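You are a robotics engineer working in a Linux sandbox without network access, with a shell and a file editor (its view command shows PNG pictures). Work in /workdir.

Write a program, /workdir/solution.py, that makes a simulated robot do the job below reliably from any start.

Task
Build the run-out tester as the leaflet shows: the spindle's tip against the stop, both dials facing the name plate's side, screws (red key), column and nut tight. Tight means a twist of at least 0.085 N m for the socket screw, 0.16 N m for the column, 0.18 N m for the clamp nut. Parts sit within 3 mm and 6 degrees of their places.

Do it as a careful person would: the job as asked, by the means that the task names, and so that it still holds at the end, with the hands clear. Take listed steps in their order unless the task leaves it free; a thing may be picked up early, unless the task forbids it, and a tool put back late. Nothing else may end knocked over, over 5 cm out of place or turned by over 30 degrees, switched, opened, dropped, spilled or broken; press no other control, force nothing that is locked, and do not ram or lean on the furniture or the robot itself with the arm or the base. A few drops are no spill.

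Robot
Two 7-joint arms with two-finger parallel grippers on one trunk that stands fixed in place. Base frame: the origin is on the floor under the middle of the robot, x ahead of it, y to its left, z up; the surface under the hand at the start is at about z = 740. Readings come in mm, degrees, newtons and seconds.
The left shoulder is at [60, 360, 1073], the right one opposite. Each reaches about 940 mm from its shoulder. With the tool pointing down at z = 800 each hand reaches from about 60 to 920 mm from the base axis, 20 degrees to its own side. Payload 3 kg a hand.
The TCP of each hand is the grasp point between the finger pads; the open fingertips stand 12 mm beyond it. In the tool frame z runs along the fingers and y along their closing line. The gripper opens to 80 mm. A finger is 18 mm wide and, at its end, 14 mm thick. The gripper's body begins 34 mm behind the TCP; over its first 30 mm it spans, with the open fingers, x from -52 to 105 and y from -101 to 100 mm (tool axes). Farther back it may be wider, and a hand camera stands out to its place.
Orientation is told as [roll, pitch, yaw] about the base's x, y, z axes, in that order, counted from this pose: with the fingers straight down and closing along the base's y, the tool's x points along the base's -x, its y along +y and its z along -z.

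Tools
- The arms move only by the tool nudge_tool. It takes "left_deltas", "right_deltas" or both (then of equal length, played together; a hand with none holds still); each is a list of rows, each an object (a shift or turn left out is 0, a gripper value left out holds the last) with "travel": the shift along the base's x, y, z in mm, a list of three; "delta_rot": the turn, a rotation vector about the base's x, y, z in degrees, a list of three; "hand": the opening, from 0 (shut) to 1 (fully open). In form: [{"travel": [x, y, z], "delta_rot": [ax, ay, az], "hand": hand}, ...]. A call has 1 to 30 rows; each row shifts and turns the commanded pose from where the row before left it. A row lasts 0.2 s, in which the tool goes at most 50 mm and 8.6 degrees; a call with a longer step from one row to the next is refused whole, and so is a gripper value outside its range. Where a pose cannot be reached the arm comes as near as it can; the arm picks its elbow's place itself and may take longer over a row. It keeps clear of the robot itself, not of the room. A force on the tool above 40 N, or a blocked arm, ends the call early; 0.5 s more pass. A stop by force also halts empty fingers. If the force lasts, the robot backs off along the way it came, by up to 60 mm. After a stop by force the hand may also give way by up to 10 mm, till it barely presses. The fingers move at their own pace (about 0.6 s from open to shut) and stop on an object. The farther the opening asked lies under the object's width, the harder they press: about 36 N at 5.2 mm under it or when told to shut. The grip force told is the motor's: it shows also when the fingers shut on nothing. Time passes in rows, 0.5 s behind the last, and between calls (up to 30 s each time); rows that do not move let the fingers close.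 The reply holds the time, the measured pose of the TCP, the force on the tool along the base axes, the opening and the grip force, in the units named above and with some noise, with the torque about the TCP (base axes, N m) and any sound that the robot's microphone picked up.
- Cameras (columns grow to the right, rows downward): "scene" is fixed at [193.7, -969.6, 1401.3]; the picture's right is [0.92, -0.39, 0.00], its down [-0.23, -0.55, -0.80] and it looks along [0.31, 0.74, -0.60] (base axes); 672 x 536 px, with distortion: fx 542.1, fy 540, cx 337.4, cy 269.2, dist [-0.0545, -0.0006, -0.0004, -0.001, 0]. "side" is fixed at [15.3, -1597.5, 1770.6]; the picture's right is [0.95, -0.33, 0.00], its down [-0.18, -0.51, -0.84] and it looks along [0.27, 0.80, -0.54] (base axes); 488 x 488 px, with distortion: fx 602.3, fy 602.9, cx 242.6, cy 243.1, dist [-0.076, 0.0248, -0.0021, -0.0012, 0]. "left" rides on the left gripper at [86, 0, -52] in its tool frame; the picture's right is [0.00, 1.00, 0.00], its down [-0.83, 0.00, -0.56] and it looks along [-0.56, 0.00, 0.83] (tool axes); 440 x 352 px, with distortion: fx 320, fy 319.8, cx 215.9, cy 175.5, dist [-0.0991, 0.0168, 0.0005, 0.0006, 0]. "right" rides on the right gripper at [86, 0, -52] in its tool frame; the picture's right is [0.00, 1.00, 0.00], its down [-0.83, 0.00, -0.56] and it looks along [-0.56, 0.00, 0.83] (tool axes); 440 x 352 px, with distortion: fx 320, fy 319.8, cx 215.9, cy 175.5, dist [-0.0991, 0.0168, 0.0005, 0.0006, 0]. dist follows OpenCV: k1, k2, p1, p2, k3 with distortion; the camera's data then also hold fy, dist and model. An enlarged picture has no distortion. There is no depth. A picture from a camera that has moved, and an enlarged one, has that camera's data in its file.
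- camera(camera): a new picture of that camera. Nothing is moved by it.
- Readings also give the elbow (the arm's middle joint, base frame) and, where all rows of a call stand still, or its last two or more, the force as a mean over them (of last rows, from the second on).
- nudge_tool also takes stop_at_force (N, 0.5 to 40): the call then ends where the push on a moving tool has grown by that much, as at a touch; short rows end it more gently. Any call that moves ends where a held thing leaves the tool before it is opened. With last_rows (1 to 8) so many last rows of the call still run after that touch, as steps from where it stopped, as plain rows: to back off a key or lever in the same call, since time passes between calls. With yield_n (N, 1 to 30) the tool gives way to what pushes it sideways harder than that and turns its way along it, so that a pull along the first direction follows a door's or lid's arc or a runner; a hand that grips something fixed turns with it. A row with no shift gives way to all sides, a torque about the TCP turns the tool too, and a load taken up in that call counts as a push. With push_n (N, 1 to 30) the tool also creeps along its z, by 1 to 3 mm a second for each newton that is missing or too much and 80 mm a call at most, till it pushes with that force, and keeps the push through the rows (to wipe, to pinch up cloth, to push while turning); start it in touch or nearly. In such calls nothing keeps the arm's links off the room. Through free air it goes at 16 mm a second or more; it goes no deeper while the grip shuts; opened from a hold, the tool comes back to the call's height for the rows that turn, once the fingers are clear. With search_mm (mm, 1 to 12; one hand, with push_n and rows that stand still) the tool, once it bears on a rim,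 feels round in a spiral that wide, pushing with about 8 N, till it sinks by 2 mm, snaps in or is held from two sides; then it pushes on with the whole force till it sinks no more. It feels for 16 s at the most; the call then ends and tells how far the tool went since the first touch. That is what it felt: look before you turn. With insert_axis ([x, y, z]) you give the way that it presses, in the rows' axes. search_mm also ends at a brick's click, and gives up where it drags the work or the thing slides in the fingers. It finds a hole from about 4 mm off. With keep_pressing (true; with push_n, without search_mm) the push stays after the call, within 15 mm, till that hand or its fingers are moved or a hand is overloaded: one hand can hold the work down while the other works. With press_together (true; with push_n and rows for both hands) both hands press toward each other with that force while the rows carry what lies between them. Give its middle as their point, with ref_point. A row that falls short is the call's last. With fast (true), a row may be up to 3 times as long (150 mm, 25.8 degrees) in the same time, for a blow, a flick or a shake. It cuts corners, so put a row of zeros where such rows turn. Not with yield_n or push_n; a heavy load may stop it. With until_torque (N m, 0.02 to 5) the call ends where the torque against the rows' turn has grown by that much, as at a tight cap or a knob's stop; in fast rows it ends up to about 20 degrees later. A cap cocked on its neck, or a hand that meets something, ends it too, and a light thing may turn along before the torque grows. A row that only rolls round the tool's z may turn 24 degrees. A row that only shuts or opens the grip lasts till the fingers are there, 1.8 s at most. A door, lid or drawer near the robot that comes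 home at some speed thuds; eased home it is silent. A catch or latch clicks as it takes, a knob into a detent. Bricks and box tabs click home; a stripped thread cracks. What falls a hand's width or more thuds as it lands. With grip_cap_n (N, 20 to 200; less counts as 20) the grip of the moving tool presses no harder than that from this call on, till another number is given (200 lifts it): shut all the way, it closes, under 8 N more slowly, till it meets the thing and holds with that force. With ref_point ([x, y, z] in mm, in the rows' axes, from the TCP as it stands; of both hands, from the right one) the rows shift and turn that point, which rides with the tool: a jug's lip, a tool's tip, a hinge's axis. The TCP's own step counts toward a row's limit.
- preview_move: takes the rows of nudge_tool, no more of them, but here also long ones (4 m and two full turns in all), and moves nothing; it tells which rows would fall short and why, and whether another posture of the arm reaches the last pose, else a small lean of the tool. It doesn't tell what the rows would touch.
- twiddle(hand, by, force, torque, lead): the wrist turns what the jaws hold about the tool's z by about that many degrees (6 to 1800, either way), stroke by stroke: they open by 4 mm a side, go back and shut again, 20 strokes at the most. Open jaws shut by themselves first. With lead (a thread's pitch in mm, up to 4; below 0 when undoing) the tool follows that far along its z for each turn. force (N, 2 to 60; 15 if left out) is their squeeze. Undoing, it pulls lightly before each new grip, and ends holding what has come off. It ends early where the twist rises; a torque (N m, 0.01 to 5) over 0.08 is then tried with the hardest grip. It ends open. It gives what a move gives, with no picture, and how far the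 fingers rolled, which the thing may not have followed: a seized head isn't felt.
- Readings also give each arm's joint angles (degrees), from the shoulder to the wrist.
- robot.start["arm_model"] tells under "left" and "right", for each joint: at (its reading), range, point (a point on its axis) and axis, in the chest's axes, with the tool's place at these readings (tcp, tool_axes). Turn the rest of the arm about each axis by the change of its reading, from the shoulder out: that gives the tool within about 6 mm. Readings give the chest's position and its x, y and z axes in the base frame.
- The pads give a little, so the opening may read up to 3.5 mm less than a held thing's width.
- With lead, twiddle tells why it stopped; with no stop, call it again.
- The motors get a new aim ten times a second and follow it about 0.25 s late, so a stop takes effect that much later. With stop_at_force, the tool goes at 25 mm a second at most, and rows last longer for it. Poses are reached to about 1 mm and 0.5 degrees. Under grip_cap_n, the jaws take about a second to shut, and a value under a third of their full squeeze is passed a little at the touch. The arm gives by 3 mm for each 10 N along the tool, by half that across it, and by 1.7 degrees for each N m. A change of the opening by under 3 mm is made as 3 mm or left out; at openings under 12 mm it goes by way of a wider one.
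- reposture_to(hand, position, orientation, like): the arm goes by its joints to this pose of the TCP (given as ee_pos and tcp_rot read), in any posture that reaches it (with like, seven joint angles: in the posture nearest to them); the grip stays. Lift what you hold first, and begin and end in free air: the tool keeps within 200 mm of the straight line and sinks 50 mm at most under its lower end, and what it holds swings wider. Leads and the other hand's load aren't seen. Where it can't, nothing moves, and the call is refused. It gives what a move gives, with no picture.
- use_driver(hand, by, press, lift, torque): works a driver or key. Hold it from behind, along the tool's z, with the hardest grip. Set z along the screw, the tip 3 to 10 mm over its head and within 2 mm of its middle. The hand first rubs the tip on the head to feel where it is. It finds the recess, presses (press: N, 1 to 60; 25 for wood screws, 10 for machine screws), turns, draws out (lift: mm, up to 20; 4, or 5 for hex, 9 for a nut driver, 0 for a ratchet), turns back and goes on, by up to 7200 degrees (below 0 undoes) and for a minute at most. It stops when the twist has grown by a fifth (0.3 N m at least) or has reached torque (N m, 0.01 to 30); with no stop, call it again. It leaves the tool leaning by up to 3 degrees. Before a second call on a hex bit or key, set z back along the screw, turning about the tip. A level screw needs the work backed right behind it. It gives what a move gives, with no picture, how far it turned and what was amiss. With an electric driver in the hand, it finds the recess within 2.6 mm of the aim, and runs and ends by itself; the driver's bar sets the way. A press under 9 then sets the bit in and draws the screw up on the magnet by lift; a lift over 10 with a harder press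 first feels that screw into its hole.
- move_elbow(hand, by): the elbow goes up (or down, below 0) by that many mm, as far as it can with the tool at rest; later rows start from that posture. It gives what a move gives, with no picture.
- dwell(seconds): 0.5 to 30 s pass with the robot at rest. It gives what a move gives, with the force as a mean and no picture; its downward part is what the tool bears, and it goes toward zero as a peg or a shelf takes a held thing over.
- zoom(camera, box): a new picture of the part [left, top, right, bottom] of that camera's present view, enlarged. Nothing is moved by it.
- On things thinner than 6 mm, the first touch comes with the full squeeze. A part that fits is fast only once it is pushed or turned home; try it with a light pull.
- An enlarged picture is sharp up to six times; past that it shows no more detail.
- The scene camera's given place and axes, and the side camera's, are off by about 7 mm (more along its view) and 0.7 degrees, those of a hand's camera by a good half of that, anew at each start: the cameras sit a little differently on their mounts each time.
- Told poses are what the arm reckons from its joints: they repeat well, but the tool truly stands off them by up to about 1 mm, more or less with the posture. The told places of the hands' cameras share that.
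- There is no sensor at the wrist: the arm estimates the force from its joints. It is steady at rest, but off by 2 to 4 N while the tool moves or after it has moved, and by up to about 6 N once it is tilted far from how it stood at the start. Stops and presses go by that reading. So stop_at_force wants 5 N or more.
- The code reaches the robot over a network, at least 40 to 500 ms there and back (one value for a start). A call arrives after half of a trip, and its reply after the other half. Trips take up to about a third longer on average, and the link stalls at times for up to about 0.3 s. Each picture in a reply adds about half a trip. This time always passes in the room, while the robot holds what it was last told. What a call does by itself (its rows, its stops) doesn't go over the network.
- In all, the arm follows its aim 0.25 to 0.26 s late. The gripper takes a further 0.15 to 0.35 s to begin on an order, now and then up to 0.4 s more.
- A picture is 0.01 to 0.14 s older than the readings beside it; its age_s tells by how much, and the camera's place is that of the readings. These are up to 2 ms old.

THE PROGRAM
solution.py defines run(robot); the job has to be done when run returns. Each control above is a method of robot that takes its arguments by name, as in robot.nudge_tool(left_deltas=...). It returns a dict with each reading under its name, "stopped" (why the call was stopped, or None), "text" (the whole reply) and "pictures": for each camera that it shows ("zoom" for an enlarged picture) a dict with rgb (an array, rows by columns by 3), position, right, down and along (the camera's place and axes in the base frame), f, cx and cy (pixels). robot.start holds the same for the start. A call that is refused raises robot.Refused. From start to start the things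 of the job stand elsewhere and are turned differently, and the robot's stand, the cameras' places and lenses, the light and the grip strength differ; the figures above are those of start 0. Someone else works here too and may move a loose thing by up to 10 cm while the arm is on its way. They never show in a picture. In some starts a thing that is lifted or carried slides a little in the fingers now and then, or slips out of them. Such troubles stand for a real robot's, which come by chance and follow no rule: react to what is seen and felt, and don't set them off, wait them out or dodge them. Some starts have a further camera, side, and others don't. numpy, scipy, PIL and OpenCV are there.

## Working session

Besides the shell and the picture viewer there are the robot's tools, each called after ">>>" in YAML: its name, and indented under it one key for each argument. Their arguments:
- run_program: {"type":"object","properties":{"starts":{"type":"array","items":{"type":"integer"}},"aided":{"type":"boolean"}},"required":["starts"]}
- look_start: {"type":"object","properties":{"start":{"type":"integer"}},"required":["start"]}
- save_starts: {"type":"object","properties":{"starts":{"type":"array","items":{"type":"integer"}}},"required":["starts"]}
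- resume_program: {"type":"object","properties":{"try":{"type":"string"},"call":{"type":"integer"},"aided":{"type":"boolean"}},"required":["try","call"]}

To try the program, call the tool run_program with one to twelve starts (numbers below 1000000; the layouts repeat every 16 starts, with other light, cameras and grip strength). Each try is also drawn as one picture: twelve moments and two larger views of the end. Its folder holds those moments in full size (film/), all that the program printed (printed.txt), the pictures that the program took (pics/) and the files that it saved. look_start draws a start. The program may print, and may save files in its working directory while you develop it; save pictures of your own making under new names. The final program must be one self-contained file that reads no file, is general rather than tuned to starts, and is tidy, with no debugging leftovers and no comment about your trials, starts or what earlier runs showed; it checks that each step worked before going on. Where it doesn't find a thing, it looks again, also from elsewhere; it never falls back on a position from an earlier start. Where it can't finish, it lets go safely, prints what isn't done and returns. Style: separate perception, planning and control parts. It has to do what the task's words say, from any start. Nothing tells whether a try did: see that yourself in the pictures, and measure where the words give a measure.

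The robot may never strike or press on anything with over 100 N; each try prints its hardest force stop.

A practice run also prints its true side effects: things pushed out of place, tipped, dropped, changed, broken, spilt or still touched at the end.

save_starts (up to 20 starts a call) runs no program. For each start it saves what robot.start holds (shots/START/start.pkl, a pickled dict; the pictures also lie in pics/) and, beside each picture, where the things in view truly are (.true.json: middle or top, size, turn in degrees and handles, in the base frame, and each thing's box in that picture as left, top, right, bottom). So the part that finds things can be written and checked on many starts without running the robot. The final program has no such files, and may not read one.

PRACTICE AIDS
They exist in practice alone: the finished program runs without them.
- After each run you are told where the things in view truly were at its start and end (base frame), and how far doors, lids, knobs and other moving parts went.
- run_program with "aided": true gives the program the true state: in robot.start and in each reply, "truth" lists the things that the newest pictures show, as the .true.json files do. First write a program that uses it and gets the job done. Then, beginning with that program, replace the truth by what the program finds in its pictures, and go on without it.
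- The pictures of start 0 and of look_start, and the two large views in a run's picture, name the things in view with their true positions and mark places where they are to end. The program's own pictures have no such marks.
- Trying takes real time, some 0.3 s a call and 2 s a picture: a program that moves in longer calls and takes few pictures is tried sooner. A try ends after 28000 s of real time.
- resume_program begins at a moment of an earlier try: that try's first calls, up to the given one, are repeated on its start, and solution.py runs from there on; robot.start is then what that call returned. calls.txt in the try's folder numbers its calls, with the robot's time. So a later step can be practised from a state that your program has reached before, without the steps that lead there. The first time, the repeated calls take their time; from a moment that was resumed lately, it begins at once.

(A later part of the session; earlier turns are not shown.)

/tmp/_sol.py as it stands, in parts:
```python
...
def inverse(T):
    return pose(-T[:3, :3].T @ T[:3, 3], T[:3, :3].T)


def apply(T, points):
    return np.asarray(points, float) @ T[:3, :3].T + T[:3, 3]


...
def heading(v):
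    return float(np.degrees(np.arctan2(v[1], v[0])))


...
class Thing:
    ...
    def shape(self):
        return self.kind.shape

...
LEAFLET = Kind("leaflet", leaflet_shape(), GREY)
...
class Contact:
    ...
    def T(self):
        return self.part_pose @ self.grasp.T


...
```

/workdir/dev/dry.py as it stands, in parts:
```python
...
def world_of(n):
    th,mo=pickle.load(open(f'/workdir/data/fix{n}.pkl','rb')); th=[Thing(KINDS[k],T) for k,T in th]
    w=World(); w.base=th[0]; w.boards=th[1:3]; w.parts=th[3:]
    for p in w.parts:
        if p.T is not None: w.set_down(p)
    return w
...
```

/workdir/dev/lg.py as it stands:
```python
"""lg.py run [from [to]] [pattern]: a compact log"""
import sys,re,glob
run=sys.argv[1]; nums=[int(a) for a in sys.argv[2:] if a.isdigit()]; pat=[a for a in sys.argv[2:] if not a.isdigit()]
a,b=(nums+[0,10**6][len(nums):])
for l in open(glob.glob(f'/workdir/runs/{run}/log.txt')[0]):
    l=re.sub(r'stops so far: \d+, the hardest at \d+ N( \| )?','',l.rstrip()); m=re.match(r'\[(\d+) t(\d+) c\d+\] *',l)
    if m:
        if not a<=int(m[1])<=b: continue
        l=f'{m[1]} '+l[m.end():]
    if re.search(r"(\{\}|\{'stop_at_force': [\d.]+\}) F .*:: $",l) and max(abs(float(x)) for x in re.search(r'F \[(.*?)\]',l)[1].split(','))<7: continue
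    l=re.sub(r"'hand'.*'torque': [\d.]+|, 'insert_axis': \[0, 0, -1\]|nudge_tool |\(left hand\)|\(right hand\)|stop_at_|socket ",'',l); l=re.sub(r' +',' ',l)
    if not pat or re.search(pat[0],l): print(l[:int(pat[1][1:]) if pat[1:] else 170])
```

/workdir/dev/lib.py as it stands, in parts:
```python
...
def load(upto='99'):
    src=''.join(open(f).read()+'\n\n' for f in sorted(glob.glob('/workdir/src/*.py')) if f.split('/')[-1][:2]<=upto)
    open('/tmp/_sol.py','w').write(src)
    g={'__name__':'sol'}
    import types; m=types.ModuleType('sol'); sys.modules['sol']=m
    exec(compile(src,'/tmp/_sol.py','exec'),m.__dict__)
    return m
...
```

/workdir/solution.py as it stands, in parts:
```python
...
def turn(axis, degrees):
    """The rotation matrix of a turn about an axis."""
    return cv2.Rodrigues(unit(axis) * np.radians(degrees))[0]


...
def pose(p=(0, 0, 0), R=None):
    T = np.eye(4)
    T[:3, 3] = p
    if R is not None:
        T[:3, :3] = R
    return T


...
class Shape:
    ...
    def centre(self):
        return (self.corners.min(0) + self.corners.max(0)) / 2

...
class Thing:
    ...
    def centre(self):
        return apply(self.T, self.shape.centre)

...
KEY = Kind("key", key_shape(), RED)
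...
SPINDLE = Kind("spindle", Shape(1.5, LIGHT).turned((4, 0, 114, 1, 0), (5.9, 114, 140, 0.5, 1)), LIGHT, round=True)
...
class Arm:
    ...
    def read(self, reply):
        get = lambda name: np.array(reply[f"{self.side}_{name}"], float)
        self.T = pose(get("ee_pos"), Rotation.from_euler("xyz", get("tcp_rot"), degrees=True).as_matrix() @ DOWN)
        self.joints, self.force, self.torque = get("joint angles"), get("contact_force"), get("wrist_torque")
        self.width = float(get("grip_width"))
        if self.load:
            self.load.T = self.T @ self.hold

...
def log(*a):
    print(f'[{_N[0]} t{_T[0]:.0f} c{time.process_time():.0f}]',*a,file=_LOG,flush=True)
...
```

>>> run_program:
  starts: [48,49,50,51,52,53,54]

```text
start 48: the program ran to its end; ended at 209 s after 116 calls; force stops 0; side effects: none; picture: runs/030_start48/film.png
truly, at the start (base frame, mm): tester base middle [395.0, -119.0, 751.0], turned 90.0 degrees; vee block middle [475.0, 267.0, 767.0], turned -101.0 degrees; vee block middle [272.0, 173.0, 767.0], turned 28.0 degrees; end stop middle [441.0, 128.0, 782.0], turned -95.0 degrees; guide rod middle [436.0, 68.0, 800.0], turned -95.0 degrees; test spindle middle [528.0, 146.0, 770.0], turned 172.0 degrees; height sleeve middle [442.0, -300.0, 775.0], turned 127.0 degrees; gauge arm middle [325.0, -364.0, 766.0], turned -179.0 degrees; thrust washer middle [258.0, -363.0, 752.0], turned 160.0 degrees; dial indicator middle [480.0, -353.0, 759.0], turned 11.0 degrees; dial indicator middle [413.0, -548.0, 759.0], turned -137.0 degrees; socket screw middle [375.0, 236.0, 754.0], turned 131.0 degrees; socket screw middle [382.0, 200.0, 754.0], turned 50.0 degrees; column middle [363.0, -467.0, 762.0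], turned 143.0 degrees; clamp nut middle [296.0, -497.0, 760.0], turned 92.0 degrees; gauge board middle [418.0, -417.0, 768.0], turned -89.0 degrees
truly, at the end (base frame, mm): tester base middle [395.0, -119.0, 751.0], turned 90.0 degrees; vee block middle [475.0, 267.0, 767.0], turned -101.0 degrees; vee block middle [272.0, 173.0, 767.0], turned 28.0 degrees; end stop middle [441.0, 128.0, 782.0], turned -95.0 degrees; guide rod middle [436.0, 68.0, 800.0], turned -95.0 degrees; test spindle middle [528.0, 146.0, 770.0], turned 172.0 degrees; height sleeve middle [442.0, -300.0, 775.0], turned 127.0 degrees; gauge arm middle [325.0, -364.0, 766.0], turned -179.0 degrees; thrust washer middle [258.0, -363.0, 752.0], turned 160.0 degrees; dial indicator middle [480.0, -353.0, 759.0], turned 11.0 degrees; dial indicator middle [413.0, -548.0, 759.0], turned -137.0 degrees; socket screw middle [375.0, 236.0, 754.0], turned 131.0 degrees; socket screw middle [382.0, 200.0, 754.0], turned 50.0 degrees; column middle [363.0, -467.0, 762.0], turned 143.0 degrees; clamp nut middle [296.0, -497.0, 760.0], turned 92.0 degrees; vee board middle [419.0, 155.0, 770.0], turned -95.0 degrees

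start 49: the program ran to its end; ended at 260 s after 114 calls; force stops 0; side effects: none; picture: runs/030_start49/film.png
truly, at the start (base frame, mm): tester base middle [414.0, 79.0, 751.0], turned -13.0 degrees; vee block middle [263.0, 369.0, 767.0], turned -160.0 degrees; vee block middle [249.0, 464.0, 767.0], turned 17.0 degrees; end stop middle [443.0, 352.0, 782.0], turned -83.0 degrees; guide rod middle [450.0, 293.0, 800.0], turned -83.0 degrees; test spindle middle [524.0, 388.0, 770.0], turned 53.0 degrees; height sleeve middle [457.0, -179.0, 775.0], turned -130.0 degrees; gauge arm middle [330.0, -166.0, 766.0], turned 172.0 degrees; thrust washer middle [370.0, -162.0, 754.0], turned 21.0 degrees; dial indicator middle [558.0, -311.0, 759.0], turned 19.0 degrees; dial indicator middle [382.0, -360.0, 759.0], turned 75.0 degrees; socket screw middle [331.0, 425.0, 754.0], turned -159.0 degrees; socket screw middle [384.0, 391.0, 754.0], turned 97.0 degrees; column middle [457.0, -291.0, 761.0], turned 16.0 degrees; clamp nut middle [301.0, -278.0, 760.0], turned 13.0 degrees; red tee key middle [336.0, 278.0, 806.0], turned -83.0 degrees
truly, at the end (base frame, mm): tester base middle [414.0, 79.0, 751.0], turned -13.0 degrees; vee block middle [263.0, 369.0, 767.0], turned -160.0 degrees; vee block middle [249.0, 464.0, 767.0], turned 17.0 degrees; end stop middle [443.0, 352.0, 782.0], turned -83.0 degrees; guide rod middle [450.0, 293.0, 800.0], turned -83.0 degrees; test spindle middle [524.0, 388.0, 770.0], turned 53.0 degrees; height sleeve middle [457.0, -179.0, 775.0], turned -130.0 degrees; gauge arm middle [330.0, -166.0, 766.0], turned 172.0 degrees; thrust washer middle [370.0, -162.0, 754.0], turned 21.0 degrees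; dial indicator middle [558.0, -311.0, 759.0], turned 19.0 degrees; dial indicator middle [382.0, -360.0, 759.0], turned 75.0 degrees; socket screw middle [331.0, 425.0, 754.0], turned -159.0 degrees; socket screw middle [384.0, 391.0, 754.0], turned 97.0 degrees; column middle [457.0, -291.0, 761.0], turned 16.0 degrees; clamp nut middle [301.0, -278.0, 760.0], turned 13.0 degrees; red tee key middle [336.0, 278.0, 806.0], turned -83.0 degrees

start 50: the program ran to its end; ended at 221 s after 114 calls; force stops 0; side effects: none; picture: runs/030_start50/film.png
truly, at the start (base frame, mm): tester base middle [450.0, 22.0, 751.0], turned 127.0 degrees; vee block middle [593.0, 346.0, 747.0], turned 23.0 degrees; vee block middle [380.0, 380.0, 767.0], turned -25.0 degrees; end stop middle [430.0, 291.0, 782.0], turned -91.0 degrees; guide rod middle [429.0, 231.0, 800.0], turned -91.0 degrees; test spindle middle [515.0, 315.0, 770.0], turned 38.0 degrees; height sleeve middle [566.0, -176.0, 775.0], turned -130.0 degrees; gauge arm middle [322.0, -213.0, 766.0], turned 180.0 degrees; thrust washer middle [257.0, -133.0, 751.0], turned 114.0 degrees; dial indicator middle [595.0, -347.0, 758.0], turned 178.0 degrees; dial indicator middle [436.0, -400.0, 761.0], turned 46.0 degrees; socket screw middle [443.0, 431.0, 754.0], turned 105.0 degrees; socket screw middle [474.0, 384.0, 754.0], turned 72.0 degrees; column middle [487.0, -414.0, 756.0], turned -145.0 degrees; clamp nut middle [289.0, -316.0, 760.0], turned -51.0 degrees; navy work t-shirt middle [692.0, 103.0, 784.0], its own corners (two of the hem, then the upper outer ends) [[598.0, 94.0, 743.0], [702.0, 121.0, 742.0], [611.0, -26.0, 752.0], [623.0, 162.0, 741.0]], the middle of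 its top edge [802.0, 70.0, 745.0], 12% lying open
truly, at the end (base frame, mm): tester base middle [450.0, 22.0, 751.0], turned 127.0 degrees; vee block middle [593.0, 346.0, 747.0], turned 23.0 degrees; vee block middle [380.0, 380.0, 767.0], turned -25.0 degrees; end stop middle [430.0, 291.0, 782.0], turned -91.0 degrees; guide rod middle [429.0, 231.0, 800.0], turned -91.0 degrees; test spindle middle [515.0, 315.0, 770.0], turned 38.0 degrees; height sleeve middle [566.0, -176.0, 775.0], turned -130.0 degrees; gauge arm middle [322.0, -213.0, 766.0], turned 180.0 degrees; thrust washer middle [257.0, -133.0, 751.0], turned 114.0 degrees; dial indicator middle [595.0, -347.0, 758.0], turned 178.0 degrees; dial indicator middle [436.0, -400.0, 761.0], turned 46.0 degrees; socket screw middle [443.0, 431.0, 754.0], turned 105.0 degrees; socket screw middle [474.0, 384.0, 754.0], turned 72.0 degrees; column middle [487.0, -414.0, 756.0], turned -145.0 degrees; clamp nut middle [289.0, -316.0, 760.0], turned -51.0 degrees; vee board middle [405.0, 316.0, 770.0], turned -91.0 degrees

start 51: the program ran to its end; ended at 238 s after 115 calls; force stops 0; side effects: none; picture: runs/030_start51/film.png
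truly, at the start (base frame, mm): tester base middle [383.0, -37.0, 751.0], turned 88.0 degrees; vee block middle [468.0, 422.0, 763.0], turned -154.0 degrees; vee block middle [285.0, 228.0, 767.0], turned -16.0 degrees; end stop middle [442.0, 242.0, 782.0], turned -93.0 degrees; guide rod middle [439.0, 182.0, 800.0], turned -93.0 degrees; test spindle middle [528.0, 263.0, 770.0], turned 40.0 degrees; height sleeve middle [530.0, -156.0, 754.0], turned -176.0 degrees; gauge arm middle [343.0, -288.0, 766.0], turned -175.0 degrees; thrust washer middle [388.0, -371.0, 754.0], turned -95.0 degrees; dial indicator middle [495.0, -267.0, 759.0], turned 51.0 degrees; dial indicator middle [544.0, -444.0, 759.0], turned 41.0 degrees; socket screw middle [421.0, 352.0, 754.0], turned 169.0 degrees; socket screw middle [489.0, 291.0, 754.0], turned 3.0 degrees; column middle [401.0, -426.0, 761.0], turned -12.0 degrees; clamp nut middle [329.0, -468.0, 760.0], turned 158.0 degrees; run-out tester leaflet middle [731.0, -370.0, 873.0], turned -88.0 degrees
truly, at the end (base frame, mm): tester base middle [383.0, -37.0, 751.0], turned 88.0 degrees; vee block middle [468.0, 422.0, 763.0], turned -154.0 degrees; vee block middle [285.0, 228.0, 767.0], turned -16.0 degrees; end stop middle [442.0, 242.0, 782.0], turned -93.0 degrees; guide rod middle [439.0, 182.0, 800.0], turned -93.0 degrees; test spindle middle [528.0, 263.0, 770.0], turned 40.0 degrees; height sleeve middle [530.0, -156.0, 754.0], turned -176.0 degrees; gauge arm middle [343.0, -288.0, 766.0], turned -175.0 degrees; thrust washer middle [388.0, -371.0, 754.0], turned -95.0 degrees; dial indicator middle [495.0, -267.0, 759.0], turned 51.0 degrees; dial indicator middle [544.0, -444.0, 759.0], turned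 41.0 degrees; socket screw middle [421.0, 352.0, 754.0], turned 169.0 degrees; socket screw middle [489.0, 291.0, 754.0], turned 3.0 degrees; column middle [401.0, -426.0, 761.0], turned -12.0 degrees; clamp nut middle [329.0, -468.0, 760.0], turned 158.0 degrees; vee board middle [418.0, 268.0, 770.0], turned -93.0 degrees

start 52: the program ran to its end; ended at 188 s after 114 calls; force stops 0; side effects: none; picture: runs/030_start52/film.png
truly, at the start (base frame, mm): tester base middle [451.0, 73.0, 751.0], turned 9.0 degrees; vee block middle [308.0, 297.0, 757.0], turned 4.0 degrees; vee block middle [359.0, 392.0, 767.0], turned 3.0 degrees; end stop middle [505.0, 336.0, 782.0], turned -87.0 degrees; guide rod middle [509.0, 277.0, 800.0], turned -87.0 degrees; test spindle middle [589.0, 367.0, 770.0], turned 49.0 degrees; height sleeve middle [528.0, -274.0, 775.0], turned -147.0 degrees; gauge arm middle [399.0, -188.0, 766.0], turned 177.0 degrees; thrust washer middle [494.0, -82.0, 744.0], turned -156.0 degrees; dial indicator middle [285.0, -132.0, 749.0], turned 144.0 degrees; dial indicator middle [667.0, -95.0, 749.0], turned 46.0 degrees; socket screw middle [431.0, 450.0, 754.0], turned 108.0 degrees; socket screw middle [481.0, 410.0, 754.0], turned -137.0 degrees; column middle [407.0, -390.0, 756.0], turned -66.0 degrees; clamp nut middle [341.0, -365.0, 760.0], turned 141.0 degrees; red tee key middle [394.0, 270.0, 806.0], turned -87.0 degrees
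truly, at the end (base frame, mm): tester base middle [451.0, 73.0, 751.0], turned 9.0 degrees; vee block middle [308.0, 297.0, 757.0], turned 4.0 degrees; vee block middle [359.0, 392.0, 767.0], turned 3.0 degrees; end stop middle [505.0, 336.0, 782.0], turned -87.0 degrees; guide rod middle [509.0, 277.0, 800.0], turned -87.0 degrees; test spindle middle [589.0, 367.0, 770.0], turned 49.0 degrees; height sleeve middle [528.0, -274.0, 775.0], turned -147.0 degrees; gauge arm middle [399.0, -188.0, 766.0], turned 177.0 degrees; thrust washer middle [494.0, -82.0, 744.0], turned -156.0 degrees; dial indicator middle [285.0, -132.0, 749.0], turned 144.0 degrees; dial indicator middle [667.0, -95.0, 749.0], turned 46.0 degrees; socket screw middle [431.0, 450.0, 754.0], turned 108.0 degrees; socket screw middle [481.0, 410.0, 754.0], turned -137.0 degrees; column middle [407.0, -390.0, 756.0], turned -66.0 degrees; clamp nut middle [341.0, -365.0, 760.0], turned 141.0 degrees; vee board middle [479.0, 360.0, 770.0], turned -87.0 degrees

start 53: the program ran to its end; ended at 196 s after 116 calls; force stops 0; side effects: none; picture: runs/030_start53/film.png
truly, at the start (base frame, mm): tester base middle [425.0, 64.0, 751.0], turned -59.0 degrees; vee block middle [339.0, 422.0, 767.0], turned 3.0 degrees; vee block middle [356.0, 503.0, 767.0], turned -55.0 degrees; end stop middle [471.0, 347.0, 782.0], turned -93.0 degrees; guide rod middle [468.0, 287.0, 800.0], turned -93.0 degrees; test spindle middle [557.0, 367.0, 770.0], turned 39.0 degrees; height sleeve middle [436.0, -410.0, 754.0], turned 4.0 degrees; gauge arm middle [366.0, -178.0, 766.0], turned -180.0 degrees; thrust washer middle [490.0, -106.0, 754.0], turned -95.0 degrees; dial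 indicator middle [427.0, -274.0, 759.0], turned -21.0 degrees; dial indicator middle [538.0, -350.0, 759.0], turned -155.0 degrees; socket screw middle [524.0, 462.0, 754.0], turned 86.0 degrees; socket screw middle [525.0, 430.0, 754.0], turned 1.0 degrees; column middle [478.0, -311.0, 807.0], turned -90.0 degrees; clamp nut middle [305.0, -379.0, 754.0], turned 123.0 degrees; gauge board middle [458.0, -231.0, 768.0], turned -90.0 degrees
truly, at the end (base frame, mm): tester base middle [425.0, 64.0, 751.0], turned -59.0 degrees; vee block middle [339.0, 422.0, 767.0], turned 3.0 degrees; vee block middle [356.0, 503.0, 767.0], turned -55.0 degrees; end stop middle [471.0, 347.0, 782.0], turned -93.0 degrees; guide rod middle [468.0, 287.0, 800.0], turned -93.0 degrees; test spindle middle [557.0, 367.0, 770.0], turned 39.0 degrees; height sleeve middle [436.0, -410.0, 754.0], turned 4.0 degrees; gauge arm middle [366.0, -178.0, 766.0], turned -180.0 degrees; thrust washer middle [490.0, -106.0, 754.0], turned -95.0 degrees; dial indicator middle [427.0, -274.0, 759.0], turned -21.0 degrees; dial indicator middle [538.0, -350.0, 759.0], turned -155.0 degrees; socket screw middle [524.0, 462.0, 754.0], turned 86.0 degrees; socket screw middle [525.0, 430.0, 754.0], turned 1.0 degrees; column middle [478.0, -311.0, 807.0], turned -90.0 degrees; clamp nut middle [305.0, -379.0, 754.0], turned 123.0 degrees; vee board middle [447.0, 373.0, 770.0], turned -93.0 degrees

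start 54: the program ran to its end; ended at 231 s after 114 calls; force stops 0; side effects: none; picture: runs/030_start54/film.png
truly, at the start (base frame, mm): tester base middle [561.0, -5.0, 751.0], turned -175.0 degrees; vee block middle [389.0, 191.0, 767.0], turned 57.0 degrees; vee block middle [539.0, 463.0, 767.0], turned 18.0 degrees; end stop middle [542.0, 299.0, 782.0], turned -83.0 degrees; guide rod middle [549.0, 239.0, 800.0], turned -83.0 degrees; test spindle middle [623.0, 334.0, 770.0], turned -174.0 degrees; height sleeve middle [483.0, -406.0, 775.0], turned -61.0 degrees; gauge arm middle [423.0, -260.0, 766.0], turned 180.0 degrees; thrust washer middle [370.0, -134.0, 744.0], turned 105.0 degrees; dial indicator middle [686.0, -302.0, 756.0], turned 105.0 degrees; dial indicator middle [359.0, -254.0, 760.0], turned 114.0 degrees; socket screw middle [574.0, 392.0, 754.0], turned 134.0 degrees; socket screw middle [470.0, 326.0, 754.0], turned -163.0 degrees; column middle [563.0, -435.0, 761.0], turned -122.0 degrees; clamp nut middle [386.0, -385.0, 760.0], turned -22.0 degrees; red tee key middle [435.0, 225.0, 806.0], turned -83.0 degrees
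truly, at the end (base frame, mm): tester base middle [561.0, -5.0, 751.0], turned -175.0 degrees; vee block middle [389.0, 191.0, 767.0], turned 57.0 degrees; vee block middle [539.0, 463.0, 767.0], turned 18.0 degrees; end stop middle [542.0, 299.0, 782.0], turned -83.0 degrees; guide rod middle [549.0, 239.0, 800.0], turned -83.0 degrees; test spindle middle [623.0, 334.0, 770.0], turned -174.0 degrees; height sleeve middle [483.0, -406.0, 775.0], turned -61.0 degrees; gauge arm middle [423.0, -260.0, 766.0], turned 180.0 degrees; thrust washer middle [370.0, -134.0, 744.0], turned 105.0 degrees; dial indicator middle [686.0, -302.0, 756.0], turned 105.0 degrees; dial indicator middle [359.0, -254.0, 760.0], turned 114.0 degrees; socket screw middle [574.0, 392.0, 754.0], turned 134.0 degrees; socket screw middle [470.0, 326.0, 754.0], turned -163.0 degrees; column middle [563.0, -435.0, 761.0], turned -122.0 degrees; clamp nut middle [386.0, -385.0, 760.0], turned -22.0 degrees; vee board middle [514.0, 321.0, 770.0], turned -83.0 degrees
```

```bash
cd /workdir && cat > dev/truth.py <<'EOF'
import json,glob
def truth(n):
    out={}
    for f in glob.glob(f'/workdir/shots/{n%16}/pics/*.true.json'):
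        t=json.load(open(f)); t=t['things'] if isinstance(t,dict) else t
        for x in t: out[x['name'],tuple(x['centre'])]=x
    return list(out.values())
EOF
cat > /tmp/t.py <<'EOF'
import sys; sys.path.insert(0,'/workdir/dev'); from rv import *; from truth import truth
for n in range(48,55):
    fs=sorted(glob.glob(f'/workdir/runs/030_start{n}/state_*.pkl'),key=lambda f:int(f.split('_')[-1][:-4])); w=world_of(pickle.load(open(fs[-1],'rb'))); T=truth(n); out=[]
    for p in w.parts+w.fixtures:
        c=[x for x in T if p.kind.name in x['name']]
        if p.T is None: out.append(p.kind.name+' MISSING'); continue
        if not c: continue
        x=min(c,key=lambda x:np.linalg.norm(p.centre-x['centre'])); e=np.linalg.norm(p.centre-x['centre'])
        if p.kind is LEAFLET: out.append(f"leaf {apply(inverse(p.T),x['centre']).round()} {heading(p.T[:3,0])-x['yaw']:.0f}")
        elif e>2.2 and p.kind.shape.radius<100: out.append(f'{p.kind.name} {e:.1f}')
    print(n,out,[t.kind.name for t in w.scenery])
EOF
python /tmp/t.py; grep -h "confirm" runs/030_*/log.txt | awk '{for(i=1;i<=NF;i++) if($i=="True"||$i=="False"){ if($(i+1)<0.62||$i=="False") print; break}}' | cut -c1-90; grep -h "!\|REFUSED" runs/030_*/log.txt | cut -c1-150; grep -h refit runs/030_*/log.txt | awk '{print $5}' | sort -n | head -5 | tr '\n' ' '
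```

```text
48 ['spindle 4.0', 'leaf [ -0.  95. 133.] -0'] ['leaflet', 'rag']
49 [] ['leaflet', 'rag']
50 ['key 6.9', 'spindle 2.3'] ['leaflet', 'rag']
51 [] ['leaflet', 'rag']
52 ['key 3.2', 'spindle 2.4'] ['leaflet', 'rag']
53 ['dial 2.3'] ['leaflet']
54 [] ['leaflet', 'rag']
[75 t138 c38] confirm clamp nut True 0.48 None [304.1, -379.0, 754.8] z[0.05, -0.56, 0.83]
[58 t138 c44] confirm dial True 0.58 None [685.6, -302.5, 755.6] z[-0.08, -0.97, 0.22] yaw
0.33 0.34 0.34 0.35 0.36 
```

```bash
cd /workdir && cat > dev/mkworlds.py <<'EOF'
"""data/worldN.pkl = things of each layout (from surveyed states where there are some)"""
import sys; sys.path.insert(0,'/workdir/dev'); from rv import *; from truth import truth
for n in range(16):
    fs=[f for k in range(n,400,16) for f in sorted(glob.glob(f'/workdir/runs/03[0-9]_start{k}/state_*.pkl'),key=lambda f:int(f.split('_')[-1][:-4]))[-1:] if 'x_all' in open(f.rsplit('/',1)[0]+'/solution.py').read() or 'located' in open(f.rsplit('/',1)[0]+'/log.txt').read()]
    T=truth(n)
    if fs: things=pickle.load(open(fs[0],'rb'))['things']
    else:
        th,mo=pickle.load(open(f'/workdir/data/fix{n}.pkl','rb')); sc=[]
        for x in T:
            if 'run-out tester leaflet' in x['name'] and not sc: sc.append(('leaflet',pose(np.array(x['centre'])-turn(Z,x['yaw'])@(0,95,133),turn(Z,x['yaw']))))
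        things=th[:3]+sc+th[3:]
    pickle.dump(dict(things=things),open(f'/workdir/data/world{n}.pkl','wb'))
    w=world_of(dict(things=things)); print(n,bool(fs),[t.kind.name for t in w.scenery],[p.kind.name for p in w.parts if p.T is None],end='; ')
    if n in (0,2,4):
        for p in w.parts:
            if p.kind in (KEY,SPINDLE): print('\n  ',p.kind.name,p.centre.round(1),p.T[:3,2].round(3),[(x['centre'],x['tilt'],x['size']) for x in T if p.kind.name in x['name']])
EOF
python dev/mkworlds.py; python dev/rv.py 030_start50:38:116:key >/dev/null; python dev/lg.py 030_start50 | grep "key"
```

```text
0 True ['leaflet', 'rag'] []; 
   key [322.6  78.1 806.4] [-0.002  0.003  1.   ] []

   spindle [531.  144.9 767.5] [-0.073 -0.997  0.019] [([528.0, 146.0, 770.0], 90, [12.0, 12.0, 140.0])]
1 True ['leaflet', 'rag'] []; 2 True ['leaflet', 'rag'] []; 
   key [320.7 230.9 806.8] [-0.144 -0.016  0.989] [([314.0, 232.0, 806.0], 0, [66.0, 15.0, 112.0])]

   spindle [515.3 313.7 771.9] [-0.013 -1.     0.017] [([515.0, 315.0, 770.0], 90, [12.0, 12.0, 140.0])]
3 True ['leaflet', 'rag'] []; 4 True ['leaflet', 'rag'] []; 
   key [395.9 269.1 808.4] [0. 0. 1.] [([394.0, 270.0, 806.0], 0, [66.0, 15.0, 112.0])]

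   spindle [589.  365.6 772. ] [ 0.091 -0.996  0.016] [([589.0, 367.0, 770.0], 90, [12.0, 12.0, 140.0])]
5 True ['leaflet'] []; 6 True ['leaflet', 'rag'] []; 7 False [] []; 8 False [] []; 9 False [] []; 10 False [] []; 11 False ['leaflet'] []; 12 False [] []; 13 False [] ['socket screw', 'socket screw']; 14 False [] []; 15 False [] []; 37 survey [450.0, 22.0, 761.8] z[-0.0, 0.0, 1.0] yaw127 [('gauge ', 1.79), ('key', 1.8), ('vee bl', 1.21), ('vee bl', 0.76), ('end st', 1.6), ('washer', 0.83), ('dial', 0
79 confirm key True 0.92 None [319.6, 232.2, 805.7] z[-0.15, -0.01, 0.99] yaw-90
```

```bash
cd /workdir && wc -l src/* dev/*.py
```

```text
    12 src/00_head.py
   300 src/10_geometry.py
   180 src/20_models.py
    66 src/25_leaflet.py
   199 src/30_view.py
   121 src/35_fit.py
   358 src/40_search.py
   111 src/50_kinematics.py
   165 src/55_world.py
   373 src/60_grasps.py
   110 src/70_control.py
   116 src/75_motion.py
   380 src/80_looking.py
   143 src/85_handling.py
   110 src/88_fitting.py
    83 src/89_tightening.py
   142 src/90_task.py
     6 dev/build.py
    36 dev/collect.py
    17 dev/dbg.py
   111 dev/debug.py
    96 dev/dry.py
     6 dev/edit.py
    12 dev/lg.py
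    37 dev/lib.py
   124 dev/measure.py
    32 dev/mini.py
    16 dev/mkworlds.py
    17 dev/mont.py
    32 dev/rv.py
    13 dev/show.py
    19 dev/t_conf.py
    39 dev/t_fix.py
    25 dev/t_plan.py
     7 dev/truth.py
    23 dev/why.py
    36 dev/whynot.py
     7 dev/x_all.py
    41 dev/x_exp.py
    25 dev/x_ins.py
    26 dev/x_near.py
     9 dev/x_pop.py
     9 dev/x_rep.py
    10 dev/x_survey.py
    17 dev/x_vee.py
  3817 total
```

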